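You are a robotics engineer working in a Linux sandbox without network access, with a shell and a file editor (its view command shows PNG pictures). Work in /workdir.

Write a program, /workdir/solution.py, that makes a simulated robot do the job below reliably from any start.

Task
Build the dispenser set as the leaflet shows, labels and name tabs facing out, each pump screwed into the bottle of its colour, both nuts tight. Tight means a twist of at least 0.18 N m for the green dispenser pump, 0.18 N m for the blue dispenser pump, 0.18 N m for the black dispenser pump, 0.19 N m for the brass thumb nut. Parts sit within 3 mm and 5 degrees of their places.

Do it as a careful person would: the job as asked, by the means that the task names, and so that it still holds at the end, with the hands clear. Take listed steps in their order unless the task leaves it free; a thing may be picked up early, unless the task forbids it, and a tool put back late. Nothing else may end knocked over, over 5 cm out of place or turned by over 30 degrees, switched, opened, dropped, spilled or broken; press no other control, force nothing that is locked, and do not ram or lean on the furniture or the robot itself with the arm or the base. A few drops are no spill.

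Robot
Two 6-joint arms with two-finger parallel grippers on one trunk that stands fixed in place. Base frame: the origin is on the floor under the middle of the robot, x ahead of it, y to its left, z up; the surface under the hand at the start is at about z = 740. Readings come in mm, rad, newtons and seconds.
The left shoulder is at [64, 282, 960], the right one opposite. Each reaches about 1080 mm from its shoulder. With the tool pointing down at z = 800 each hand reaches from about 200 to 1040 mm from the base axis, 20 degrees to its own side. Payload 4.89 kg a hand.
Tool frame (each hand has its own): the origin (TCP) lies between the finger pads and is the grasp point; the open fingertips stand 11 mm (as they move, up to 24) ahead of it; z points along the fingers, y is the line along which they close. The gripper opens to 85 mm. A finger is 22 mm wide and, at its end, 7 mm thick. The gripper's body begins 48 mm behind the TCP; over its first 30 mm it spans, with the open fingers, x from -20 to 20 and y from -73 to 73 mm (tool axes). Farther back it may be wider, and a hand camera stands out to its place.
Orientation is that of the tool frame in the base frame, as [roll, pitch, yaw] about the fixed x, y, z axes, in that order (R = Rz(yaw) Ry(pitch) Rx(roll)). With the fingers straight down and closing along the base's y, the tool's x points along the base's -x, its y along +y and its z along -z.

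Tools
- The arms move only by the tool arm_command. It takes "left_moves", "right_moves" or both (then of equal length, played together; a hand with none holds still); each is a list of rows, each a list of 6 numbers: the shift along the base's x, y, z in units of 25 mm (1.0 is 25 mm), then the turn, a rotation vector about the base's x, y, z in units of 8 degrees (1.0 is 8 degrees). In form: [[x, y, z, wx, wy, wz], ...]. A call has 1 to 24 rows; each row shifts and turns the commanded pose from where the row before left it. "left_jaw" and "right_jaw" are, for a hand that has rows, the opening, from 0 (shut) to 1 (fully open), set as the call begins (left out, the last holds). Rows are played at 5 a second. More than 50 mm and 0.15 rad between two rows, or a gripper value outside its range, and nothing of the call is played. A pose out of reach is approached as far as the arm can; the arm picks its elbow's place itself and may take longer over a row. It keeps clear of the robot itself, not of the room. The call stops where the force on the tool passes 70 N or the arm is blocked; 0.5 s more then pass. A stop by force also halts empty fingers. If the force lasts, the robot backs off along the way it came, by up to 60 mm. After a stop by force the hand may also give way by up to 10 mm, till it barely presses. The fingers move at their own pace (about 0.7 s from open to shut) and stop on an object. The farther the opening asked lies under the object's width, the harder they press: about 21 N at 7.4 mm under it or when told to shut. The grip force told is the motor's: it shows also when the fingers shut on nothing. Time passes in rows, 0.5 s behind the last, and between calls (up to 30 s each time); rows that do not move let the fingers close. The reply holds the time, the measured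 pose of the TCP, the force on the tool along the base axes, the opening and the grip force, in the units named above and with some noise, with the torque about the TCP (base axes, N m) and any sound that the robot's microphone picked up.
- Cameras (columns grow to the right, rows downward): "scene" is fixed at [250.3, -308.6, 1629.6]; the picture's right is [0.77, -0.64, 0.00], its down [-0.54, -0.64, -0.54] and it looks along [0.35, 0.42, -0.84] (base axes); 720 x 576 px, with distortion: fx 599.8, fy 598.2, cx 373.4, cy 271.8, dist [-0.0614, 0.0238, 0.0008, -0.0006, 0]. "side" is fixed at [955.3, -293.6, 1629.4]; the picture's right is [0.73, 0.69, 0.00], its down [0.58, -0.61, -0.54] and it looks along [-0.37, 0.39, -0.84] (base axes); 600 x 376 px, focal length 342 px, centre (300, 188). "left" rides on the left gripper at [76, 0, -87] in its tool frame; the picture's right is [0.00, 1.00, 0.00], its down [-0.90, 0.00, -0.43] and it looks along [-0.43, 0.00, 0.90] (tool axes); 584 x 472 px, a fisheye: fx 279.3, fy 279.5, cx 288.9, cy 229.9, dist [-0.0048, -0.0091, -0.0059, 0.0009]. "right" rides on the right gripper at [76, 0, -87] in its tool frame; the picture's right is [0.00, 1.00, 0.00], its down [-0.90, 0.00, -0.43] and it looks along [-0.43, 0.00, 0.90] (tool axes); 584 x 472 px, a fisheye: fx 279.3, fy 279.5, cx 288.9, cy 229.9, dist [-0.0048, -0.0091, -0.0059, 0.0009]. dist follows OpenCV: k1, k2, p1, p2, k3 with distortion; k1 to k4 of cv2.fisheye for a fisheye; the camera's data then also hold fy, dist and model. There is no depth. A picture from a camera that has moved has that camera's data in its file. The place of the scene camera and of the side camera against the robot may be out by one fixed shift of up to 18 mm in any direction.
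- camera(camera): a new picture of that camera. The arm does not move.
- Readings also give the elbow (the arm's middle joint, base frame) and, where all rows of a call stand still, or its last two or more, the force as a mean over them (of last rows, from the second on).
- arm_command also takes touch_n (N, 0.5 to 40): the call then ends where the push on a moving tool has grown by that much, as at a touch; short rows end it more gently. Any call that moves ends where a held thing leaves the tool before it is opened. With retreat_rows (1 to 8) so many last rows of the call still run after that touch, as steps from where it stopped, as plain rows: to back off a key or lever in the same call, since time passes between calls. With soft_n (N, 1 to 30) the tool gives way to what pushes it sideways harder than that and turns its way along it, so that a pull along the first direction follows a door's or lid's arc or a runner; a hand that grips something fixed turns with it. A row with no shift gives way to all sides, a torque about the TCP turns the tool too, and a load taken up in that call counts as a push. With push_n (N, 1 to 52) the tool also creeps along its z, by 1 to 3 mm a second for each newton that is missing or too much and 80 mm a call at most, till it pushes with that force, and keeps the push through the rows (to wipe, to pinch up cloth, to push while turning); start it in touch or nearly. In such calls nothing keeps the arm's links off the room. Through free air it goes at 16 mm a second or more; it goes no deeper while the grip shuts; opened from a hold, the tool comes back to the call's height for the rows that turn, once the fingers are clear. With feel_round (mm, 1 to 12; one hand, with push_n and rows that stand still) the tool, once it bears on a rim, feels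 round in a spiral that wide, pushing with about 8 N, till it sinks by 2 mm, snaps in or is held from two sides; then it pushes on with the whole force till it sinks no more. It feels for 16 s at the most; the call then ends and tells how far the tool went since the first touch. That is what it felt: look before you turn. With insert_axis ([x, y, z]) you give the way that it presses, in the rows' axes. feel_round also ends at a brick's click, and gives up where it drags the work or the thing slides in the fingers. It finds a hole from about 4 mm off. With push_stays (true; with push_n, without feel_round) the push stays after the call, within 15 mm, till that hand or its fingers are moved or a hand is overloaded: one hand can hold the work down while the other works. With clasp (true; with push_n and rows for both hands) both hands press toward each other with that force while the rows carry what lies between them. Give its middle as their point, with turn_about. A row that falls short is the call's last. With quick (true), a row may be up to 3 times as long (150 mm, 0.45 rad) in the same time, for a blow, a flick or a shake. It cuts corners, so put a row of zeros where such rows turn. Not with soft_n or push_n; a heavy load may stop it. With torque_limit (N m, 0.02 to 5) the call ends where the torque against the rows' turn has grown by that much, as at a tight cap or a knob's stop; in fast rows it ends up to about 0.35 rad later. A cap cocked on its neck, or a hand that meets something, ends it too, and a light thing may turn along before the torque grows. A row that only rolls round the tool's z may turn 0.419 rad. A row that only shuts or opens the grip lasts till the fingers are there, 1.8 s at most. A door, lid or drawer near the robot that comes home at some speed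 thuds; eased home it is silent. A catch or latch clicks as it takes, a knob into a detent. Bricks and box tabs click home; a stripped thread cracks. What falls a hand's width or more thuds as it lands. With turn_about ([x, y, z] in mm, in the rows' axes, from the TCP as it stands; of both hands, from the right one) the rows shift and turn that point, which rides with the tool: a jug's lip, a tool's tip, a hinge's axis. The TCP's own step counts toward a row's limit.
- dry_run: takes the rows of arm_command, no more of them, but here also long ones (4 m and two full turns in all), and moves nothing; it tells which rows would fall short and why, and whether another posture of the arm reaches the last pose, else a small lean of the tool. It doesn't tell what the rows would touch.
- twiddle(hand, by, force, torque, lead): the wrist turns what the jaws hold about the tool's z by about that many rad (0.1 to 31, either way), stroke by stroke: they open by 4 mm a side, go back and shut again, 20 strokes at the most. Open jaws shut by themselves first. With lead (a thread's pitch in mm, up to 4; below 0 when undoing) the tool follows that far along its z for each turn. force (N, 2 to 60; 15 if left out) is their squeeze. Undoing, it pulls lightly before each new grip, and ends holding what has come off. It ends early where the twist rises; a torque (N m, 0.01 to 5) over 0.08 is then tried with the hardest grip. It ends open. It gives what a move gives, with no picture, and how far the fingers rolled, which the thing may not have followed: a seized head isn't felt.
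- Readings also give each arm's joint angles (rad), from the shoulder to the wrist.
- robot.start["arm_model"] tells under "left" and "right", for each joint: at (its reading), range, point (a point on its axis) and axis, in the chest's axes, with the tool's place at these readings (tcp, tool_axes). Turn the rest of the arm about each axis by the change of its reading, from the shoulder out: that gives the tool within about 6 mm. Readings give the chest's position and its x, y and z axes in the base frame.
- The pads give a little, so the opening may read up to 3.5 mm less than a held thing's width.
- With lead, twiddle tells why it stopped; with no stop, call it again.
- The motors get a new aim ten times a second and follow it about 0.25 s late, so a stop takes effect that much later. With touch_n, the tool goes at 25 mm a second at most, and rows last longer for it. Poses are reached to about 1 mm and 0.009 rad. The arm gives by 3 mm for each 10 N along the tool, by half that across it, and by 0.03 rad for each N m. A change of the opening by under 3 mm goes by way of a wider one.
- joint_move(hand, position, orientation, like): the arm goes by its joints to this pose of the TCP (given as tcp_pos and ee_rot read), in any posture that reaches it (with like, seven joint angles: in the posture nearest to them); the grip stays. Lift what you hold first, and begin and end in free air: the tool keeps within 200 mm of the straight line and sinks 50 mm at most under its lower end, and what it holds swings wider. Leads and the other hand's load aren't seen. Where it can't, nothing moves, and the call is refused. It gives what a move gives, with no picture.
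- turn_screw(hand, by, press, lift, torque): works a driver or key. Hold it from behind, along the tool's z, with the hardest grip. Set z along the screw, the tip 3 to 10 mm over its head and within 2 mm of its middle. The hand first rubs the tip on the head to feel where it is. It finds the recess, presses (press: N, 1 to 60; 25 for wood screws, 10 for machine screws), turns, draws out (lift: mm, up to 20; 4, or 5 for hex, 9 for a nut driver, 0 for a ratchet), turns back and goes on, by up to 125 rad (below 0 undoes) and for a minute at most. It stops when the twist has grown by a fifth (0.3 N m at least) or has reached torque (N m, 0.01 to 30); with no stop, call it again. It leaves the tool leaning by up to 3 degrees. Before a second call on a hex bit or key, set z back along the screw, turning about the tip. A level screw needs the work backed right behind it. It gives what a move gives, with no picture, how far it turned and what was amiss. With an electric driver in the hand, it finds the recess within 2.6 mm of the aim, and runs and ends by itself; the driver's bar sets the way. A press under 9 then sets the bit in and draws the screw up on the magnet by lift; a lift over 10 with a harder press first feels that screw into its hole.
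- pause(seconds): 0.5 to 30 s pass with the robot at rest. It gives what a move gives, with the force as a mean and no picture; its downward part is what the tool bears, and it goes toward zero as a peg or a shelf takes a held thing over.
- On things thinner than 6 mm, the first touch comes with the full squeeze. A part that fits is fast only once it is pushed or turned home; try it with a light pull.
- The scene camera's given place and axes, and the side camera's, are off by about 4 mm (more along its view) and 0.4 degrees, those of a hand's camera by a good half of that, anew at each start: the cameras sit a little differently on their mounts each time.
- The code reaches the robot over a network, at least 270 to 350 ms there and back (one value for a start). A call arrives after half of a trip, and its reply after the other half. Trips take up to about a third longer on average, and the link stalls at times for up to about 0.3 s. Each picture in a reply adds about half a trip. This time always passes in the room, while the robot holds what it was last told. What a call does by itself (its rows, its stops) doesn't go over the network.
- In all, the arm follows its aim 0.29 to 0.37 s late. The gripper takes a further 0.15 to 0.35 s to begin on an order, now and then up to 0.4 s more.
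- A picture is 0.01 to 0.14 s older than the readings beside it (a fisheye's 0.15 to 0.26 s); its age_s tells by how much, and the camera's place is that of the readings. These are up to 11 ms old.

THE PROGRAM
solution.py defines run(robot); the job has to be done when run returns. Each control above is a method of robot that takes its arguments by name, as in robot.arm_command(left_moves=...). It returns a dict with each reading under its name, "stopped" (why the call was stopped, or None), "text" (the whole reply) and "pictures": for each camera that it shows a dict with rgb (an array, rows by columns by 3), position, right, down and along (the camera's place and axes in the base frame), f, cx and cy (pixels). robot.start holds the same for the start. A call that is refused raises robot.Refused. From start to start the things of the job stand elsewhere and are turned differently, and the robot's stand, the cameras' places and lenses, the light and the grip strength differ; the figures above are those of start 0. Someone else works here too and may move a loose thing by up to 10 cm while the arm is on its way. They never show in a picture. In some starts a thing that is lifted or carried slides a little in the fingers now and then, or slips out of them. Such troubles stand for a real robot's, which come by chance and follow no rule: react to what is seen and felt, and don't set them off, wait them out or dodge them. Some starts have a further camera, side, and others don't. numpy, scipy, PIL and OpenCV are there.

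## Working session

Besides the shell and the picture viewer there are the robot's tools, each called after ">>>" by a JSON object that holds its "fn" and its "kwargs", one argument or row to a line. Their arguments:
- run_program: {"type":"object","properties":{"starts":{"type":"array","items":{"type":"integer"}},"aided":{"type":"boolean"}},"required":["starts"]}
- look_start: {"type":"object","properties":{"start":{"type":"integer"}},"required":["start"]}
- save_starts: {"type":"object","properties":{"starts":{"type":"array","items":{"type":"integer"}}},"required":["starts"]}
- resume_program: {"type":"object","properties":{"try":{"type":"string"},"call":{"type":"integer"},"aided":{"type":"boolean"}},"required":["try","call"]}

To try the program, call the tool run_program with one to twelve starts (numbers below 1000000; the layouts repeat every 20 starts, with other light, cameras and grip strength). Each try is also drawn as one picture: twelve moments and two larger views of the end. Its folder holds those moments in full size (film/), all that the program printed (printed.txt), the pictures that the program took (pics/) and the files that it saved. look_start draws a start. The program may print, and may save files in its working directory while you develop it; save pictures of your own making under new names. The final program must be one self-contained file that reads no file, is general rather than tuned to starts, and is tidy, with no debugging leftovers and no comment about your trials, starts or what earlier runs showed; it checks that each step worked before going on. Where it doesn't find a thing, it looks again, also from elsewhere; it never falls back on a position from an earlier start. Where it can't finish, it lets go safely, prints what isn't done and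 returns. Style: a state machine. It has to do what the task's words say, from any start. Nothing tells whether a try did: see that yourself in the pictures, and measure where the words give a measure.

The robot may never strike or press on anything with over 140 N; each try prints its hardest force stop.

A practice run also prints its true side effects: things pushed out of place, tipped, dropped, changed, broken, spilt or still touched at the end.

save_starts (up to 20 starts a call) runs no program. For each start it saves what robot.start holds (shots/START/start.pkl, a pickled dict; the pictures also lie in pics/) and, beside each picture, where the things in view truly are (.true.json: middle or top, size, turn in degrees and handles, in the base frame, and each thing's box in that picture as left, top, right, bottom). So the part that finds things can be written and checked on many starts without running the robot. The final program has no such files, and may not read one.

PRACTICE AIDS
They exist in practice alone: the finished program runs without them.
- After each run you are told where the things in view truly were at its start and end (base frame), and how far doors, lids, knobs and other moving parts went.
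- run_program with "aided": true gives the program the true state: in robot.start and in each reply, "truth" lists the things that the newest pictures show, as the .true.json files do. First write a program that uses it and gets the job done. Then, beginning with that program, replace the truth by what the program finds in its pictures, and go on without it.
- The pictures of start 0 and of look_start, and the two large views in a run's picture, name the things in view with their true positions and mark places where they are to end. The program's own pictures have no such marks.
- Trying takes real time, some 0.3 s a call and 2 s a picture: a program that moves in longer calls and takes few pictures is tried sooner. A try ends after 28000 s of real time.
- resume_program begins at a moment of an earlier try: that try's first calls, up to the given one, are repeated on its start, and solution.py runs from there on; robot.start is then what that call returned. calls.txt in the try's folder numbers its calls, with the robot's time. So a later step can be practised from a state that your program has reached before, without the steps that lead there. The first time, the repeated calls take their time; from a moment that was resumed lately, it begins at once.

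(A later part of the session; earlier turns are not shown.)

>>> {"fn": "run_program", "kwargs": {
  "starts": [810,811,812,813,814,815,816,817,818,819]
}}

```text
start 810: the program ran to its end; ended at 1656 s after 728 calls; force stops 0; side effects: none; picture: runs/024_start810/film.png
truly, at the start (base frame, mm): body wash bottle middle [733.0, 432.0, 804.0], turned -29.0 degrees; green name tab middle [523.0, 296.0, 759.0], turned -88.0 degrees; conditioner bottle middle [834.0, 372.0, 804.0], turned 115.0 degrees; blue name tab middle [563.0, 298.0, 759.0], turned -88.0 degrees; lotion bottle middle [718.0, 244.0, 804.0], turned 75.0 degrees; black name tab middle [483.0, 295.0, 759.0], turned -88.0 degrees; locking bar middle [581.0, -54.0, 756.0], turned -90.0 degrees; drip trough middle [470.0, -3.0, 748.0], turned 87.0 degrees; green dispenser pump middle [813.0, -236.0, 811.0], turned -91.0 degrees; blue dispenser pump middle [673.0, -233.0, 811.0], turned -91.0 degrees; black dispenser pump middle [743.0, -235.0, 811.0], turned -91.0 degrees; brass thumb nut middle [500.0, -277.0, 747.0], turned -11.0 degrees; brass thumb nut middle [449.0, -233.0, 747.0], turned -159.0 degrees; blue dispenser pump head middle [673.0, -238.0, 896.0], slid to -0.0 (shut 0.0, open 11.0); black dispenser pump head middle [743.0, -240.0, 896.0], slid to -0.0 (shut 0.0, open 11.0); bar rest middle [581.0, -54.0, 747.0], turned -90.0 degrees
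truly, at the end (base frame, mm): body wash bottle middle [735.0, 122.0, 810.0], turned -91.0 degrees; green name tab middle [657.0, 122.0, 776.0], turned -90.0 degrees; conditioner bottle middle [735.0, 50.0, 810.0], turned -91.0 degrees; blue name tab middle [657.0, 49.0, 776.0], turned -90.0 degrees; lotion bottle middle [735.0, -23.0, 810.0], turned -91.0 degrees; black name tab middle [657.0, -23.0, 776.0], turned -90.0 degrees; locking bar middle [735.0, 50.0, 856.0], turned -90.0 degrees; drip trough middle [688.0, 50.0, 774.0], turned 90.0 degrees; green dispenser pump middle [735.0, 122.0, 817.0], turned -94.0 degrees; blue dispenser pump middle [735.0, 50.0, 817.0], turned -90.0 degrees; black dispenser pump middle [735.0, -23.0, 817.0], turned -91.0 degrees; brass thumb nut middle [735.0, -78.0, 865.0], turned -22.0 degrees; brass thumb nut middle [735.0, 178.0, 865.0], turned -148.0 degrees; grid frame middle [515.0, -605.0, 754.0], turned -90.0 degrees; card reader middle [495.0, 560.0, 747.0], turned -94.0 degrees; frame rest middle [515.0, -605.0, 746.0], turned -90.0 degrees
truly, parts that move: blue dispenser pump head slides from 0 (shut) to 11 (open) mm: -0 at the start, -0 to -0 on the way, -0 at the end; black dispenser pump head slides from 0 (shut) to 11 (open) mm: -0 at the start, -0 to -0 on the way, -0 at the end; green dispenser pump head slides from 0 (shut) to 11 (open) mm: -0 at the start, -0 to -0 on the way, -0 at the end
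The dispenser set is built.

start 811: the program ran to its end; ended at 1766 s after 773 calls; force stops 0; side effects: none; picture: runs/024_start811/film.png
truly, at the start (base frame, mm): body wash bottle middle [537.0, 282.0, 804.0], turned -114.0 degrees; green name tab middle [393.0, 186.0, 759.0], turned -81.0 degrees; conditioner bottle middle [740.0, 316.0, 804.0], turned -67.0 degrees; blue name tab middle [432.0, 192.0, 759.0], turned -81.0 degrees; lotion bottle middle [571.0, 201.0, 804.0], turned 176.0 degrees; black name tab middle [353.0, 180.0, 759.0], turned -81.0 degrees; locking bar middle [485.0, -41.0, 756.0], turned -90.0 degrees; drip trough middle [409.0, -9.0, 748.0], turned -94.0 degrees; green dispenser pump middle [661.0, -296.0, 811.0], turned -93.0 degrees; blue dispenser pump middle [521.0, -289.0, 811.0], turned -93.0 degrees; black dispenser pump middle [591.0, -293.0, 811.0], turned -93.0 degrees; brass thumb nut middle [423.0, -217.0, 747.0], turned 37.0 degrees; brass thumb nut middle [366.0, -186.0, 747.0], turned -159.0 degrees; black dispenser pump head middle [591.0, -298.0, 896.0], slid to -0.0 (shut 0.0, open 11.0); green dispenser pump head middle [661.0, -301.0, 896.0], slid to -0.0 (shut 0.0, open 11.0); blue dispenser pump head middle [521.0, -295.0, 896.0], slid to -0.0 (shut 0.0, open 11.0)
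truly, at the end (base frame, mm): body wash bottle middle [634.0, 70.0, 810.0], turned -93.0 degrees; green name tab middle [555.0, 73.0, 776.0], turned -92.0 degrees; conditioner bottle middle [631.0, -2.0, 810.0], turned -92.0 degrees; blue name tab middle [553.0, 0.0, 776.0], turned -92.0 degrees; lotion bottle middle [628.0, -73.0, 810.0], turned -93.0 degrees; black name tab middle [551.0, -71.0, 776.0], turned -92.0 degrees; locking bar middle [630.0, -2.0, 856.0], turned -92.0 degrees; drip trough middle [583.0, 0.0, 774.0], turned -92.0 degrees; green dispenser pump middle [634.0, 70.0, 817.0], turned -93.0 degrees; blue dispenser pump middle [631.0, -2.0, 817.0], turned -90.0 degrees; black dispenser pump middle [628.0, -73.0, 817.0], turned -91.0 degrees; brass thumb nut middle [635.0, 126.0, 865.0], turned 22.0 degrees; brass thumb nut middle [626.0, -130.0, 865.0], turned -175.0 degrees; grid frame middle [415.0, -655.0, 754.0], turned -90.0 degrees; clutch motor middle [460.0, 585.0, 750.0], turned -84.0 degrees; frame rest middle [415.0, -655.0, 746.0], turned -90.0 degrees
truly, parts that move: black dispenser pump head slides from 0 (shut) to 11 (open) mm: -0 at the start, -0 to -0 on the way, -0 at the end; green dispenser pump head slides from 0 (shut) to 11 (open) mm: -0 at the start, -0 to -0 on the way, -0 at the end; blue dispenser pump head slides from 0 (shut) to 11 (open) mm: -0 at the start, -0 to -0 on the way, -0 at the end
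The dispenser set is built.

start 812: the program ran to its end; ended at 1753 s after 781 calls; force stops 0; side effects: none; picture: runs/024_start812/film.png
truly, at the start (base frame, mm): body wash bottle middle [812.0, 179.0, 804.0], turned 113.0 degrees; green name tab middle [656.0, 162.0, 759.0], turned -97.0 degrees; conditioner bottle middle [828.0, 265.0, 804.0], turned -172.0 degrees; blue name tab middle [696.0, 157.0, 759.0], turned -97.0 degrees; lotion bottle middle [600.0, 290.0, 804.0], turned -99.0 degrees; black name tab middle [616.0, 166.0, 759.0], turned -97.0 degrees; locking bar middle [659.0, -116.0, 756.0], turned -88.0 degrees; drip trough middle [566.0, -35.0, 748.0], turned -95.0 degrees; green dispenser pump middle [842.0, -328.0, 811.0], turned -91.0 degrees; blue dispenser pump middle [702.0, -326.0, 811.0], turned -91.0 degrees; black dispenser pump middle [772.0, -327.0, 811.0], turned -91.0 degrees; brass thumb nut middle [569.0, -193.0, 747.0], turned 52.0 degrees; brass thumb nut middle [755.0, -242.0, 747.0], turned -161.0 degrees; blue dispenser pump head middle [702.0, -331.0, 896.0], slid to -0.0 (shut 0.0, open 11.0); black dispenser pump head middle [772.0, -333.0, 896.0], slid to -0.0 (shut 0.0, open 11.0); green dispenser pump head middle [842.0, -334.0, 896.0], slid to -0.0 (shut 0.0, open 11.0)
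truly, at the end (base frame, mm): body wash bottle middle [836.0, 23.0, 810.0], turned -91.0 degrees; green name tab middle [758.0, 23.0, 776.0], turned -90.0 degrees; conditioner bottle middle [834.0, -49.0, 810.0], turned -91.0 degrees; blue name tab middle [757.0, -50.0, 776.0], turned -90.0 degrees; lotion bottle middle [835.0, -121.0, 810.0], turned -91.0 degrees; black name tab middle [757.0, -122.0, 776.0], turned -91.0 degrees; locking bar middle [835.0, -50.0, 856.0], turned -90.0 degrees; drip trough middle [787.0, -49.0, 774.0], turned -90.0 degrees; green dispenser pump middle [836.0, 23.0, 817.0], turned -86.0 degrees; blue dispenser pump middle [834.0, -49.0, 817.0], turned -90.0 degrees; black dispenser pump middle [835.0, -121.0, 817.0], turned -91.0 degrees; brass thumb nut middle [835.0, -178.0, 865.0], turned 26.0 degrees; brass thumb nut middle [835.0, 78.0, 865.0], turned -107.0 degrees; grid frame middle [615.0, -705.0, 754.0], turned -90.0 degrees; card reader middle [595.0, 460.0, 747.0], turned -94.0 degrees; switch module middle [640.0, -530.0, 757.0], turned -87.0 degrees
truly, parts that move: blue dispenser pump head slides from 0 (shut) to 11 (open) mm: -0 at the start, -0 to -0 on the way, -0 at the end; black dispenser pump head slides from 0 (shut) to 11 (open) mm: -0 at the start, -0 to -0 on the way, -0 at the end; green dispenser pump head slides from 0 (shut) to 11 (open) mm: -0 at the start, -0 to -0 on the way, -0 at the end
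The dispenser set is built.

start 813: the program ran to its end; ended at 2148 s after 952 calls; force stops 0; side effects: none; picture: runs/024_start813/film.png
truly, at the start (base frame, mm): body wash bottle middle [546.0, 411.0, 804.0], turned 17.0 degrees; green name tab middle [527.0, 273.0, 759.0], turned -82.0 degrees; conditioner bottle middle [692.0, 385.0, 804.0], turned 71.0 degrees; blue name tab middle [566.0, 279.0, 759.0], turned -82.0 degrees; lotion bottle middle [645.0, 261.0, 804.0], turned -133.0 degrees; black name tab middle [487.0, 267.0, 759.0], turned -82.0 degrees; locking bar middle [525.0, 49.0, 756.0], turned -97.0 degrees; drip trough middle [425.0, 61.0, 748.0], turned -100.0 degrees; green dispenser pump middle [684.0, -249.0, 811.0], turned -95.0 degrees; blue dispenser pump middle [545.0, -237.0, 811.0], turned -95.0 degrees; black dispenser pump middle [615.0, -243.0, 811.0], turned -95.0 degrees; brass thumb nut middle [439.0, -197.0, 747.0], turned -126.0 degrees; brass thumb nut middle [638.0, -153.0, 747.0], turned -113.0 degrees; blue dispenser pump head middle [545.0, -242.0, 896.0], slid to -0.0 (shut 0.0, open 11.0); black dispenser pump head middle [614.0, -248.0, 896.0], slid to -0.0 (shut 0.0, open 11.0); green dispenser pump head middle [684.0, -255.0, 896.0], slid to -0.0 (shut 0.0, open 11.0)
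truly, at the end (base frame, mm): body wash bottle middle [684.0, 121.0, 810.0], turned -90.0 degrees; green name tab middle [607.0, 122.0, 776.0], turned -90.0 degrees; conditioner bottle middle [685.0, 50.0, 810.0], turned -90.0 degrees; blue name tab middle [607.0, 49.0, 776.0], turned -90.0 degrees; lotion bottle middle [685.0, -22.0, 810.0], turned -91.0 degrees; black name tab middle [607.0, -21.0, 776.0], turned -90.0 degrees; locking bar middle [685.0, 49.0, 856.0], turned -90.0 degrees; drip trough middle [637.0, 51.0, 774.0], turned -90.0 degrees; green dispenser pump middle [684.0, 121.0, 817.0], turned -89.0 degrees; blue dispenser pump middle [685.0, 50.0, 817.0], turned -91.0 degrees; black dispenser pump middle [685.0, -22.0, 817.0], turned -90.0 degrees; brass thumb nut middle [685.0, -78.0, 865.0], turned 122.0 degrees; brass thumb nut middle [685.0, 178.0, 865.0], turned -102.0 degrees; grid frame middle [465.0, -605.0, 754.0], turned -90.0 degrees; card reader middle [445.0, 560.0, 747.0], turned -94.0 degrees; frame rest middle [465.0, -605.0, 746.0], turned -90.0 degrees
truly, parts that move: blue dispenser pump head slides from 0 (shut) to 11 (open) mm: -0 at the start, -0 to -0 on the way, -0 at the end; black dispenser pump head slides from 0 (shut) to 11 (open) mm: -0 at the start, -0 to -0 on the way, -0 at the end; green dispenser pump head slides from 0 (shut) to 11 (open) mm: -0 at the start, -0 to -0 on the way, -0 at the end
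PLACE: the left arm was stopped in row 9 (left hand): the held thing left the tool
PLACE: the left arm was stopped in row 21 (left hand): the held thing left the tool
The dispenser set is built.

start 814: the program ran to its end; ended at 1700 s after 770 calls; force stops 0; side effects: none; picture: runs/024_start814/film.png
truly, at the start (base frame, mm): body wash bottle middle [723.0, 188.0, 804.0], turned -1.0 degrees; green name tab middle [464.0, 79.0, 759.0], turned -94.0 degrees; conditioner bottle middle [606.0, 220.0, 804.0], turned 111.0 degrees; blue name tab middle [504.0, 77.0, 759.0], turned -94.0 degrees; lotion bottle middle [681.0, 96.0, 804.0], turned -2.0 degrees; black name tab middle [424.0, 82.0, 759.0], turned -94.0 degrees; locking bar middle [473.0, -152.0, 756.0], turned -92.0 degrees; drip trough middle [371.0, -102.0, 748.0], turned -99.0 degrees; green dispenser pump middle [661.0, -380.0, 811.0], turned -90.0 degrees; blue dispenser pump middle [521.0, -379.0, 811.0], turned -90.0 degrees; black dispenser pump middle [591.0, -380.0, 811.0], turned -90.0 degrees; brass thumb nut middle [348.0, -433.0, 747.0], turned 93.0 degrees; brass thumb nut middle [526.0, -507.0, 747.0], turned -162.0 degrees; black dispenser pump head middle [591.0, -385.0, 896.0], slid to -0.0 (shut 0.0, open 11.0); blue dispenser pump head middle [521.0, -385.0, 896.0], slid to -0.0 (shut 0.0, open 11.0); green dispenser pump head middle [661.0, -385.0, 896.0], slid to -0.0 (shut 0.0, open 11.0)
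truly, at the end (base frame, mm): body wash bottle middle [635.0, -29.0, 810.0], turned -91.0 degrees; green name tab middle [557.0, -29.0, 776.0], turned -90.0 degrees; conditioner bottle middle [634.0, -99.0, 810.0], turned -91.0 degrees; blue name tab middle [556.0, -100.0, 776.0], turned -90.0 degrees; lotion bottle middle [635.0, -171.0, 810.0], turned -91.0 degrees; black name tab middle [557.0, -172.0, 776.0], turned -90.0 degrees; locking bar middle [635.0, -101.0, 856.0], turned -90.0 degrees; drip trough middle [588.0, -100.0, 774.0], turned -90.0 degrees; green dispenser pump middle [635.0, -29.0, 817.0], turned -92.0 degrees; blue dispenser pump middle [634.0, -99.0, 817.0], turned -94.0 degrees; black dispenser pump middle [635.0, -171.0, 817.0], turned -91.0 degrees; brass thumb nut middle [635.0, 28.0, 865.0], turned 115.0 degrees; brass thumb nut middle [635.0, -228.0, 865.0], turned -163.0 degrees; switch module middle [440.0, -580.0, 757.0], turned -87.0 degrees; lock cover middle [410.0, 710.0, 754.0], turned -89.0 degrees; thumb turn middle [505.0, 590.0, 754.0], turned -82.0 degrees
truly, parts that move: black dispenser pump head slides from 0 (shut) to 11 (open) mm: -0 at the start, -0 to -0 on the way, -0 at the end; blue dispenser pump head slides from 0 (shut) to 11 (open) mm: -0 at the start, -0 to -0 on the way, -0 at the end; green dispenser pump head slides from 0 (shut) to 11 (open) mm: -0 at the start, -0 to -0 on the way, -0 at the end
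The dispenser set is built.

start 815: the program ran to its end; ended at 2411 s after 1115 calls; force stops 0; side effects: none; picture: runs/024_start815/film.png
truly, at the start (base frame, mm): body wash bottle middle [786.0, 234.0, 804.0], turned -30.0 degrees; green name tab middle [556.0, 219.0, 759.0], turned -64.0 degrees; conditioner bottle middle [811.0, 370.0, 804.0], turned -87.0 degrees; blue name tab middle [592.0, 237.0, 759.0], turned -64.0 degrees; lotion bottle middle [668.0, 325.0, 804.0], turned -6.0 degrees; black name tab middle [520.0, 202.0, 759.0], turned -64.0 degrees; locking bar middle [612.0, -15.0, 756.0], turned -93.0 degrees; drip trough middle [520.0, 32.0, 748.0], turned -82.0 degrees; green dispenser pump middle [805.0, -271.0, 811.0], turned -86.0 degrees; blue dispenser pump middle [665.0, -281.0, 811.0], turned -86.0 degrees; black dispenser pump middle [735.0, -276.0, 811.0], turned -86.0 degrees; brass thumb nut middle [532.0, -250.0, 747.0], turned -166.0 degrees; brass thumb nut middle [544.0, -368.0, 747.0], turned -144.0 degrees; blue dispenser pump head middle [666.0, -286.0, 896.0], slid to -0.0 (shut 0.0, open 11.0); black dispenser pump head middle [736.0, -281.0, 896.0], slid to -0.0 (shut 0.0, open 11.0); tab block middle [556.0, 219.0, 747.0], turned -64.0 degrees
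truly, at the end (base frame, mm): body wash bottle middle [762.0, 54.0, 810.0], turned -107.0 degrees; green name tab middle [688.0, 77.0, 776.0], turned -107.0 degrees; conditioner bottle middle [742.0, -15.0, 810.0], turned -106.0 degrees; blue name tab middle [667.0, 7.0, 776.0], turned -107.0 degrees; lotion bottle middle [721.0, -83.0, 810.0], turned -107.0 degrees; black name tab middle [646.0, -62.0, 776.0], turned -107.0 degrees; locking bar middle [742.0, -14.0, 856.0], turned -107.0 degrees; drip trough middle [696.0, -1.0, 774.0], turned -107.0 degrees; green dispenser pump middle [762.0, 54.0, 817.0], turned -103.0 degrees; blue dispenser pump middle [742.0, -15.0, 817.0], turned -103.0 degrees; black dispenser pump middle [721.0, -83.0, 817.0], turned -103.0 degrees; brass thumb nut middle [779.0, 108.0, 865.0], turned -171.0 degrees; brass thumb nut middle [705.0, -137.0, 865.0], turned 78.0 degrees; grid frame middle [565.0, -655.0, 754.0], turned -90.0 degrees; card reader middle [545.0, 510.0, 747.0], turned -94.0 degrees; frame rest middle [565.0, -655.0, 746.0], turned -90.0 degrees
truly, parts that move: blue dispenser pump head slides from 0 (shut) to 11 (open) mm: -0 at the start, -0 to 3.1 on the way, -0 at the end; black dispenser pump head slides from 0 (shut) to 11 (open) mm: -0 at the start, -0 to -0 on the way, -0 at the end; green dispenser pump head slides from 0 (shut) to 11 (open) mm: -0 at the start, -0 to -0 on the way, -0 at the end
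PICK: the left arm was stopped in row 8 (left hand): the held thing left the tool
PICK: the right arm was stopped in row 5 (right hand): the held thing left the tool
PLACE: the right arm was stopped in row 10 (right hand): the held thing left the tool
PLACE: the drip trough does not go in
PLACE: the left arm was stopped in row 13 (left hand): the held thing left the tool
The dispenser set is built.

start 816: the program ran to its end; ended at 1641 s after 742 calls; force stops 0; side effects: none; picture: runs/024_start816/film.png
truly, at the start (base frame, mm): body wash bottle middle [626.0, 367.0, 804.0], turned -11.0 degrees; green name tab middle [548.0, 240.0, 759.0], turned -96.0 degrees; conditioner bottle middle [738.0, 333.0, 804.0], turned -74.0 degrees; blue name tab middle [587.0, 236.0, 759.0], turned -96.0 degrees; lotion bottle middle [699.0, 204.0, 804.0], turned -99.0 degrees; black name tab middle [508.0, 244.0, 759.0], turned -96.0 degrees; locking bar middle [572.0, 7.0, 756.0], turned -87.0 degrees; drip trough middle [494.0, 26.0, 748.0], turned -88.0 degrees; green dispenser pump middle [750.0, -268.0, 811.0], turned -88.0 degrees; blue dispenser pump middle [610.0, -272.0, 811.0], turned -88.0 degrees; black dispenser pump middle [680.0, -270.0, 811.0], turned -88.0 degrees; brass thumb nut middle [464.0, -152.0, 747.0], turned 74.0 degrees; brass thumb nut middle [565.0, -362.0, 747.0], turned -170.0 degrees; blue dispenser pump head middle [610.0, -278.0, 896.0], slid to -0.0 (shut 0.0, open 11.0); black dispenser pump head middle [680.0, -275.0, 896.0], slid to -0.0 (shut 0.0, open 11.0); green dispenser pump head middle [750.0, -273.0, 896.0], slid to -0.0 (shut 0.0, open 11.0)
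truly, at the end (base frame, mm): body wash bottle middle [735.0, 71.0, 810.0], turned -90.0 degrees; green name tab middle [657.0, 72.0, 776.0], turned -90.0 degrees; conditioner bottle middle [734.0, 1.0, 810.0], turned -91.0 degrees; blue name tab middle [657.0, -1.0, 776.0], turned -90.0 degrees; lotion bottle middle [735.0, -72.0, 810.0], turned -91.0 degrees; black name tab middle [657.0, -73.0, 776.0], turned -90.0 degrees; locking bar middle [736.0, 0.0, 856.0], turned -90.0 degrees; drip trough middle [688.0, 1.0, 774.0], turned -90.0 degrees; green dispenser pump middle [735.0, 71.0, 817.0], turned -87.0 degrees; blue dispenser pump middle [734.0, 1.0, 817.0], turned -89.0 degrees; black dispenser pump middle [735.0, -72.0, 817.0], turned -93.0 degrees; brass thumb nut middle [735.0, 128.0, 865.0], turned 79.0 degrees; brass thumb nut middle [735.0, -128.0, 865.0], turned 155.0 degrees; grid frame middle [515.0, -655.0, 754.0], turned -90.0 degrees; card reader middle [495.0, 510.0, 747.0], turned -94.0 degrees; frame rest middle [515.0, -655.0, 746.0], turned -90.0 degrees
truly, parts that move: blue dispenser pump head slides from 0 (shut) to 11 (open) mm: -0 at the start, -0 to -0 on the way, -0 at the end; black dispenser pump head slides from 0 (shut) to 11 (open) mm: -0 at the start, -0 to -0 on the way, -0 at the end; green dispenser pump head slides from 0 (shut) to 11 (open) mm: -0 at the start, -0 to -0 on the way, -0 at the end
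PICK: the drip trough is not where it was
The dispenser set is built.

start 817: the program ran to its end; ended at 1708 s after 757 calls; force stops 0; side effects: none; picture: runs/024_start817/film.png
truly, at the start (base frame, mm): body wash bottle middle [551.0, 364.0, 804.0], turned 71.0 degrees; green name tab middle [675.0, 305.0, 759.0], turned -103.0 degrees; conditioner bottle middle [833.0, 333.0, 804.0], turned 49.0 degrees; blue name tab middle [714.0, 296.0, 759.0], turned -103.0 degrees; lotion bottle middle [733.0, 437.0, 804.0], turned 160.0 degrees; black name tab middle [636.0, 314.0, 759.0], turned -103.0 degrees; locking bar middle [627.0, 66.0, 756.0], turned -85.0 degrees; drip trough middle [531.0, 61.0, 748.0], turned -80.0 degrees; green dispenser pump middle [772.0, -231.0, 811.0], turned -89.0 degrees; blue dispenser pump middle [633.0, -233.0, 811.0], turned -89.0 degrees; black dispenser pump middle [702.0, -232.0, 811.0], turned -89.0 degrees; brass thumb nut middle [633.0, -330.0, 747.0], turned 33.0 degrees; brass thumb nut middle [627.0, -141.0, 747.0], turned -63.0 degrees; blue dispenser pump head middle [633.0, -239.0, 896.0], slid to -0.0 (shut 0.0, open 11.0); black dispenser pump head middle [703.0, -238.0, 896.0], slid to -0.0 (shut 0.0, open 11.0); green dispenser pump head middle [773.0, -236.0, 896.0], slid to -0.0 (shut 0.0, open 11.0)
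truly, at the end (base frame, mm): body wash bottle middle [785.0, 121.0, 810.0], turned -91.0 degrees; green name tab middle [706.0, 123.0, 776.0], turned -90.0 degrees; conditioner bottle middle [784.0, 49.0, 810.0], turned -91.0 degrees; blue name tab middle [706.0, 50.0, 776.0], turned -90.0 degrees; lotion bottle middle [784.0, -22.0, 810.0], turned -91.0 degrees; black name tab middle [707.0, -22.0, 776.0], turned -90.0 degrees; locking bar middle [784.0, 50.0, 856.0], turned -90.0 degrees; drip trough middle [737.0, 50.0, 774.0], turned -90.0 degrees; green dispenser pump middle [785.0, 121.0, 817.0], turned -92.0 degrees; blue dispenser pump middle [784.0, 49.0, 817.0], turned -90.0 degrees; black dispenser pump middle [784.0, -22.0, 817.0], turned -89.0 degrees; brass thumb nut middle [784.0, -78.0, 865.0], turned 63.0 degrees; brass thumb nut middle [785.0, 178.0, 865.0], turned -57.0 degrees; grid frame middle [565.0, -605.0, 754.0], turned -90.0 degrees; card reader middle [545.0, 560.0, 747.0], turned -94.0 degrees; frame rest middle [565.0, -605.0, 746.0], turned -90.0 degrees
truly, parts that move: blue dispenser pump head slides from 0 (shut) to 11 (open) mm: -0 at the start, -0 to -0 on the way, -0 at the end; black dispenser pump head slides from 0 (shut) to 11 (open) mm: -0 at the start, -0 to -0 on the way, -0 at the end; green dispenser pump head slides from 0 (shut) to 11 (open) mm: -0 at the start, -0 to -0 on the way, -0 at the end
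The dispenser set is built.

start 818: the program ran to its end; ended at 1732 s after 787 calls; force stops 0; side effects: none; picture: runs/024_start818/film.png
truly, at the start (base frame, mm): body wash bottle middle [672.0, 297.0, 804.0], turned 98.0 degrees; green name tab middle [548.0, 360.0, 759.0], turned -104.0 degrees; conditioner bottle middle [732.0, 347.0, 804.0], turned -176.0 degrees; blue name tab middle [586.0, 350.0, 759.0], turned -104.0 degrees; lotion bottle middle [738.0, 454.0, 804.0], turned 95.0 degrees; black name tab middle [509.0, 370.0, 759.0], turned -104.0 degrees; locking bar middle [514.0, 95.0, 756.0], turned -99.0 degrees; drip trough middle [410.0, 97.0, 748.0], turned -89.0 degrees; green dispenser pump middle [685.0, -187.0, 811.0], turned -89.0 degrees; blue dispenser pump middle [545.0, -189.0, 811.0], turned -89.0 degrees; black dispenser pump middle [615.0, -188.0, 811.0], turned -89.0 degrees; brass thumb nut middle [443.0, -188.0, 747.0], turned 179.0 degrees; brass thumb nut middle [507.0, -331.0, 747.0], turned 2.0 degrees; blue dispenser pump head middle [545.0, -194.0, 896.0], slid to -0.0 (shut 0.0, open 11.0); black dispenser pump head middle [615.0, -193.0, 896.0], slid to -0.0 (shut 0.0, open 11.0); green dispenser pump head middle [685.0, -192.0, 896.0], slid to -0.0 (shut 0.0, open 11.0)
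truly, at the end (base frame, mm): body wash bottle middle [684.0, 171.0, 810.0], turned -91.0 degrees; green name tab middle [607.0, 172.0, 776.0], turned -90.0 degrees; conditioner bottle middle [684.0, 101.0, 810.0], turned -91.0 degrees; blue name tab middle [607.0, 99.0, 776.0], turned -90.0 degrees; lotion bottle middle [685.0, 28.0, 810.0], turned -91.0 degrees; black name tab middle [607.0, 27.0, 776.0], turned -90.0 degrees; locking bar middle [684.0, 99.0, 856.0], turned -90.0 degrees; drip trough middle [637.0, 99.0, 774.0], turned -90.0 degrees; green dispenser pump middle [684.0, 172.0, 817.0], turned -89.0 degrees; blue dispenser pump middle [684.0, 101.0, 817.0], turned -95.0 degrees; black dispenser pump middle [685.0, 28.0, 817.0], turned -89.0 degrees; brass thumb nut middle [685.0, 228.0, 865.0], turned -168.0 degrees; brass thumb nut middle [685.0, -28.0, 865.0], turned -12.0 degrees; card reader middle [445.0, 610.0, 747.0], turned -94.0 degrees; grid frame middle [465.0, -555.0, 754.0], turned -90.0 degrees; frame rest middle [465.0, -555.0, 746.0], turned -90.0 degrees
truly, parts that move: blue dispenser pump head slides from 0 (shut) to 11 (open) mm: -0 at the start, -0 to -0 on the way, -0 at the end; black dispenser pump head slides from 0 (shut) to 11 (open) mm: -0 at the start, -0 to -0 on the way, -0 at the end; green dispenser pump head slides from 0 (shut) to 11 (open) mm: -0 at the start, -0 to -0 on the way, -0 at the end
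The dispenser set is built.

start 819: the program ran to its end; ended at 2111 s after 919 calls; force stops 0; side effects: none; picture: runs/024_start819/film.png
truly, at the start (base frame, mm): body wash bottle middle [774.0, 163.0, 804.0], turned 118.0 degrees; green name tab middle [531.0, 173.0, 759.0], turned -80.0 degrees; conditioner bottle middle [674.0, 261.0, 804.0], turned 33.0 degrees; blue name tab middle [571.0, 180.0, 759.0], turned -80.0 degrees; lotion bottle middle [816.0, 235.0, 804.0], turned 96.0 degrees; black name tab middle [492.0, 166.0, 759.0], turned -80.0 degrees; locking bar middle [564.0, -58.0, 756.0], turned -101.0 degrees; drip trough middle [477.0, -46.0, 748.0], turned 89.0 degrees; green dispenser pump middle [779.0, -329.0, 811.0], turned -88.0 degrees; blue dispenser pump middle [640.0, -334.0, 811.0], turned -88.0 degrees; black dispenser pump middle [710.0, -332.0, 811.0], turned -88.0 degrees; brass thumb nut middle [482.0, -330.0, 747.0], turned 49.0 degrees; brass thumb nut middle [518.0, -246.0, 747.0], turned 9.0 degrees; blue dispenser pump head middle [640.0, -340.0, 896.0], slid to -0.0 (shut 0.0, open 11.0); black dispenser pump head middle [710.0, -337.0, 896.0], slid to -0.0 (shut 0.0, open 11.0); green dispenser pump head middle [780.0, -335.0, 896.0], slid to -0.0 (shut 0.0, open 11.0)
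truly, at the end (base frame, mm): body wash bottle middle [733.0, 22.0, 810.0], turned -91.0 degrees; green name tab middle [655.0, 22.0, 776.0], turned -88.0 degrees; conditioner bottle middle [734.0, -50.0, 810.0], turned -90.0 degrees; blue name tab middle [655.0, -50.0, 776.0], turned -89.0 degrees; lotion bottle middle [734.0, -122.0, 810.0], turned -87.0 degrees; black name tab middle [657.0, -123.0, 776.0], turned -89.0 degrees; locking bar middle [735.0, -50.0, 856.0], turned -90.0 degrees; drip trough middle [687.0, -51.0, 774.0], turned 90.0 degrees; green dispenser pump middle [733.0, 22.0, 817.0], turned -90.0 degrees; blue dispenser pump middle [734.0, -50.0, 817.0], turned -88.0 degrees; black dispenser pump middle [734.0, -122.0, 817.0], turned -87.0 degrees; brass thumb nut middle [735.0, -178.0, 865.0], turned 42.0 degrees; brass thumb nut middle [733.0, 78.0, 865.0], turned 16.0 degrees; grid frame middle [515.0, -705.0, 754.0], turned -90.0 degrees; switch module middle [540.0, -530.0, 757.0], turned -87.0 degrees; frame rest middle [515.0, -705.0, 746.0], turned -90.0 degrees
truly, parts that move: blue dispenser pump head slides from 0 (shut) to 11 (open) mm: -0 at the start, -0 to -0 on the way, -0 at the end; black dispenser pump head slides from 0 (shut) to 11 (open) mm: -0 at the start, -0 to -0 on the way, -0 at the end; green dispenser pump head slides from 0 (shut) to 11 (open) mm: -0 at the start, -0 to -0 on the way, -0 at the end
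PLACE: the blue bottle does not go in
PLACE: the left arm was stopped in row 24 (left hand): the held thing left the tool
PICK: the blue name tab is not where it was
The dispenser set is built.
```

```bash
cd /workdir/dev; cat pl.py mont.py; ls ../runs/024_start815 ../runs/024_start815/film; ls ../runs/024_start815/pics | wc -l
```

```text
import sys,json,glob,numpy as np
d=glob.glob(f'/workdir/runs/{sys.argv[1]}_start{sys.argv[2]}')[0]
a,b=int(sys.argv[3]),int(sys.argv[4])
fs=[f for f in sorted(glob.glob(d+'/pics/*.json'),key=lambda f:int(f.split('/')[-1].split('_')[0])) if 'true' not in f and '/000_' not in f]
k=0; t0=0
for l in open(d+'/calls.txt'):
    n,t,_,what=l.split()[:4]; s=''
    if what=='camera':
        j=json.load(open(fs[k])); s=f"{fs[k].split('/')[-1][:-5]} {np.round(j['position'])} {np.round(j['along'],2)}"; k+=1
    if a<=int(n)<=b and what!='pause': print(f'{n}:{float(t)-t0:.1f}',s,end='\n' if s else '')
    t0=float(t)
import sys,glob,cv2,numpy as np
cols=int(sys.argv[1]); d=glob.glob(f'/workdir/runs/{sys.argv[2]}_start{sys.argv[3]}')[0]
ims=[]
for n in sys.argv[4:]:
    f=[f for f in glob.glob(f'{d}/pics/{int(n):03d}_*.png')][0]; im=cv2.resize(cv2.imread(f),(584,472)); cv2.putText(im,f.split('/')[-1],(5,20),0,.6,(0,255,255),2); ims.append(im)
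while len(ims)%cols: ims.append(ims[0]*0)
cv2.imwrite('/workdir/v/a.png',np.vstack([np.hstack(ims[i:i+cols]) for i in range(0,len(ims),cols)]))
../runs/024_start815:
calls.txt
film
film.png
pics
printed.txt
solution.py

../runs/024_start815/film:
00_0s.png
01_53s.png
02_104s.png
03_215s.png
04_334s.png
05_530s.png
06_863s.png
07_1065s.png
08_1316s.png
09_1619s.png
10_1994s.png
11_2411s.png
344
```

View /workdir/runs/024_start815/film.png

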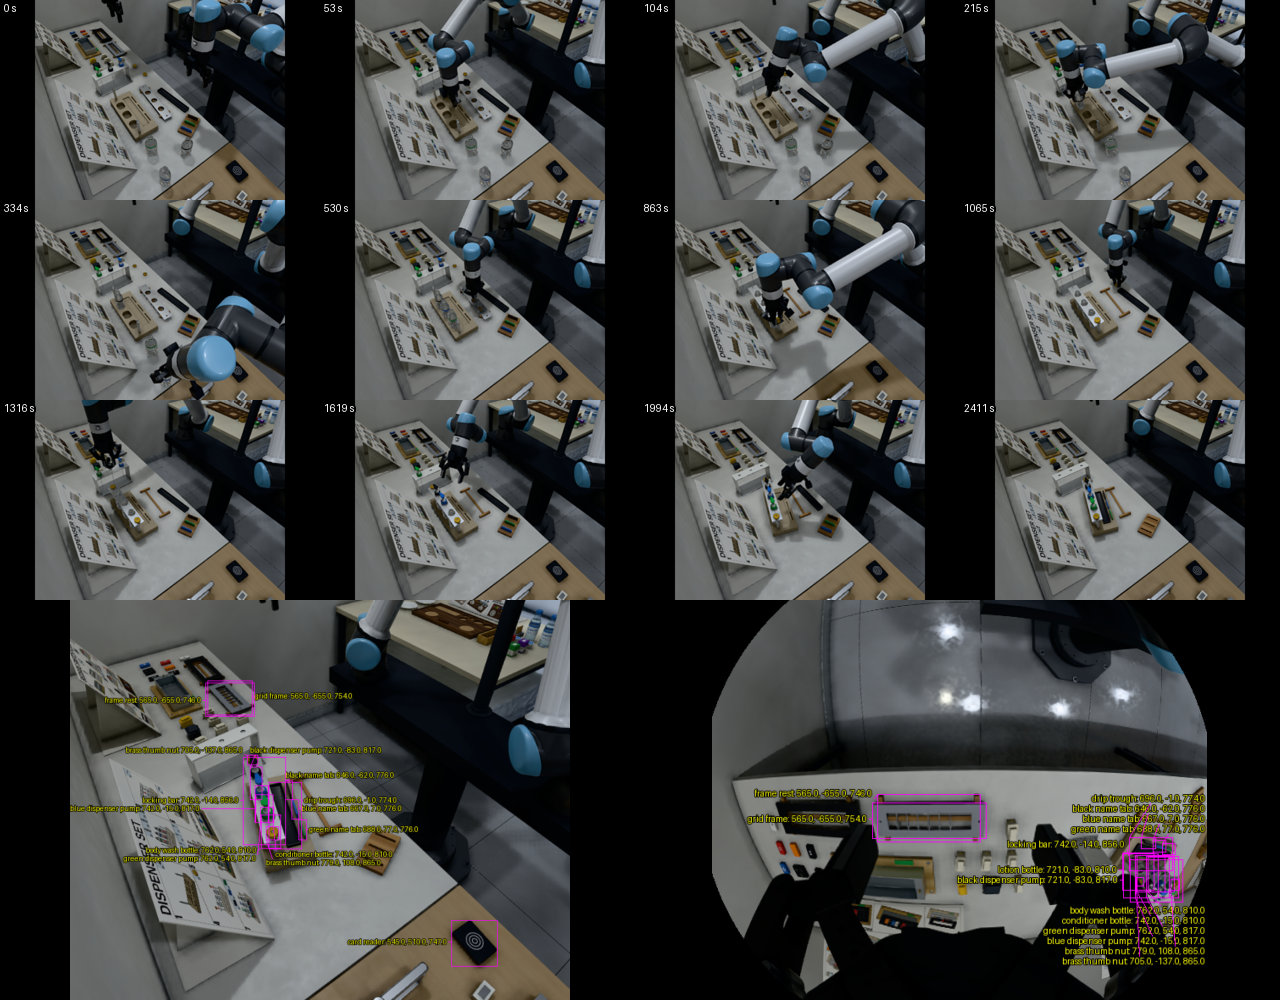

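```bash
cd /workdir/dev; awk '$2>1050 && $2<1640 {print $1}' ../runs/024_start815/calls.txt | sed -n '1p;$p'; python3 pl.py 024 815 480 800 | cut -c1-260
```

```text
457
726
480:1.7 481:1.5 482:2.0 483:1.2 484:4.2 485:2.4 486:4.1 487:1.6 488:2.0 489:4.4 490:2.0 491:4.0 492:1.6 493:2.0 494:4.4 495:2.0 496:4.1 497:1.6 498:2.0 499:4.3 500:2.0 501:4.0 502:2.0 503:4.3 504:2.1 505:4.0 506:1.5 507:2.0 508:4.4 509:2.0 510:4.0 511:2.2 512:
557:3.1 559:0.4 615_right [ 671. -128. 1031.] [ 0.71  0.   -0.7 ]
560:3.0 562:0.4 618_right [ 704. -211. 1032.] [ 0.5   0.51 -0.7 ]
563:6.0 565:0.3 621_right [ 729. -200. 1034.] [ 0.03 -0.43 -0.9 ]
566:1.7 567:3.2 568:1.6 569:1.6 570:2.2 571:3.8 572:9.9 573:2.0 575:0.3 632_right [ 780. -148. 1113.] [ 0.03  0.43 -0.9 ]
576:1.6 577:5.5 578:1.7 579:1.6 580:1.6 581:1.6 582:2.3 583:1.7 584:2.4 586:0.4 643_right [ 779. -149. 1046.] [ 0.03  0.43 -0.9 ]
587:2.2 588:1.2 589:3.7 590:1.6 591:2.1 592:1.2 593:3.6 594:2.2 595:2.4 596:2.6 597:3.6 598:1.6 599:2.0 600:3.0 601:2.0 602:2.2 603:2.6 604:3.6 605:1.6 606:2.2 607:2.6 608:6.5 609:2.4 610:1.8 611:1.6 612:1.8 613:1.6 614:2.5 615:1.6 616:1.6 617:2.6 618:2.9 619:
624:3.2 626:0.4 684_right [ 670.  -72. 1031.] [ 0.71  0.   -0.7 ]
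627:3.1 629:0.4 687_right [ 704. -153. 1031.] [ 0.5   0.5  -0.71]
630:4.4 632:0.3 690_right [642.  10. 930.] [ 0.79 -0.46 -0.41]
633:2.6 635:0.4 693_right [622. -71. 930.] [ 0.91  0.   -0.42]
636:2.8 638:0.3 696_right [ 643. -154.  930.] [ 0.79  0.46 -0.41]
639:2.2 640:4.8 642:0.3 701_right [ 659. -206. 1036.] [ 0.03 -0.42 -0.91]
643:1.9 644:3.2 645:1.6 646:1.6 647:2.2 648:3.7 649:9.9 650:4.2 652:0.3 711_right [ 778.  -76. 1113.] [ 0.03  0.43 -0.9 ]
653:1.4 654:5.7 655:2.3 656:2.2 657:2.4 659:0.4 718_right [ 779.  -78. 1046.] [ 0.03  0.43 -0.9 ]
660:1.7 661:1.1 662:3.9 663:1.6 664:1.5 665:2.0 666:1.2 667:3.6 668:2.0 669:2.4 670:2.6 671:3.6 672:1.6 673:1.6 674:1.6 675:2.2 676:3.0 677:2.0 678:2.2 679:2.6 680:3.6 681:1.6 682:1.6 683:2.0 684:2.1 685:5.6 686:2.5 687:1.8 688:1.6 689:1.5 690:1.6 691:1.6 692:
701:3.0 703:0.3 763_right [ 670.    0. 1032.] [ 0.71 -0.   -0.7 ]
704:3.0 706:0.3 766_right [ 703.  -82. 1032.] [ 0.5   0.51 -0.7 ]
707:4.5 709:0.3 769_right [643.  82. 931.] [ 0.79 -0.46 -0.42]
710:2.7 712:0.3 772_right [620.  -0. 930.] [ 0.91  0.   -0.41]
713:1.3 714:2.2 716:0.4 776_right [613. -98. 952.] [ 0.79  0.45 -0.42]
717:2.0 718:4.6 720:0.3 781_right [ 795. -176. 1017.] [ 0.06 -0.6  -0.79]
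721:1.7 722:3.2 723:1.6 724:1.6 725:2.2 726:3.8 727:10.7 728:3.2 730:0.3 791_right [ 777.  -25. 1094.] [ 0.04  0.61 -0.79]
731:1.5 732:5.7 733:1.6 734:2.2 735:2.0 736:2.3 738:0.3 799_right [ 777.  -26. 1028.] [ 0.04  0.61 -0.79]
739:6.2 740:1.1 741:5.8 742:1.1 743:3.8 744:1.6 745:1.6 746:2.2 747:1.2 748:3.8 749:2.0 750:2.4 751:2.6 752:3.5 753:1.7 754:2.0 755:3.1 756:2.0 757:2.4 758:2.5 759:3.7 760:1.6 761:1.6 762:1.6 763:2.0 764:1.6 765:5.6 766:2.6 767:1.7 768:1.6 769:1.6 770:1.6 771:
780:3.0 782:0.4 844_left [ 670.   72. 1031.] [ 0.71 -0.   -0.7 ]
783:3.2 785:0.3 847_left [ 703.   -9. 1032.] [ 0.5  0.5 -0.7]
786:4.4 788:0.3 850_left [643. 154. 929.] [ 0.79 -0.45 -0.41]
789:2.7 791:0.4 853_left [621.  72. 930.] [ 0.91 -0.   -0.41]
792:1.4 793:2.4 795:0.3 857_left [614. -26. 955.] [ 0.79  0.45 -0.42]
796:6.3 797:5.9 799:0.3 862_right [429. -92. 857.] [ 0.69  0.1  -0.72]
800:1.7 
```

```bash
cd /workdir/dev; python3 pl.py 024 815 796 960 | cut -c1-400
```

```text
796:6.3 797:5.9 799:0.3 862_right [429. -92. 857.] [ 0.69  0.1  -0.72]
800:1.7 801:1.7 802:1.6 803:1.7 804:2.0 805:1.5 806:6.4 808:0.4 871_right [ 633. -109.  905.] [ 0.69  0.   -0.72]
809:1.5 810:2.5 811:1.6 812:1.5 813:1.6 814:1.6 815:1.7 816:1.7 817:1.9 818:1.4 819:1.5 820:1.6 821:1.6 822:1.6 823:1.6 824:1.6 825:1.6 826:1.4 827:1.5 828:1.6 829:1.6 830:1.7 831:1.5 832:1.6 833:1.7 834:1.4 835:1.6 836:1.6 837:1.6 838:1.7 839:1.6 840:1.6 841:1.7 842:1.4 843:1.6 844:1.6 845:1.6 846:1.6 847:1.7 848:1.6 849:1.7 850:1.4 851:1.5 852:1.6 853:1.4 854:1.6 855:1.6 856:1.5 857:1.7 858:1.5 
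906:3.5 907:1.6 908:1.4 909:2.4 910:2.6 912:0.3 977_right [614.  99. 954.] [ 0.79 -0.45 -0.41]
913:2.6 915:0.4 980_right [620.   0. 933.] [ 0.91 -0.   -0.41]
916:1.4 917:2.4 919:0.4 984_right [614. -98. 953.] [ 0.79  0.46 -0.42]
920:8.4 922:0.3 987_right [532.  88. 920.] [ 0.   -0.58 -0.81]
923:4.5 925:0.3 990_right [445.   1. 919.] [ 0.58  0.   -0.81]
926:4.4 928:0.3 993_right [529. -83. 921.] [ 0.    0.58 -0.81]
929:11.1 930:1.2 931:5.7 933:0.3 998_left [421. 111. 856.] [ 0.69  0.   -0.73]
934:1.7 935:1.9 936:2.0 937:1.4 938:8.8 940:0.4 1005_left [627. 133. 907.] [ 0.66 -0.2  -0.72]
941:1.4 942:2.5 943:1.6 944:1.5 945:1.6 946:1.6 947:1.9 948:1.4 949:1.6 950:1.6 951:1.6 952:1.9 953:1.6 954:1.6 955:2.1 956:3.4 957:1.6 958:1.4 959:2.2 960:2.4 
```

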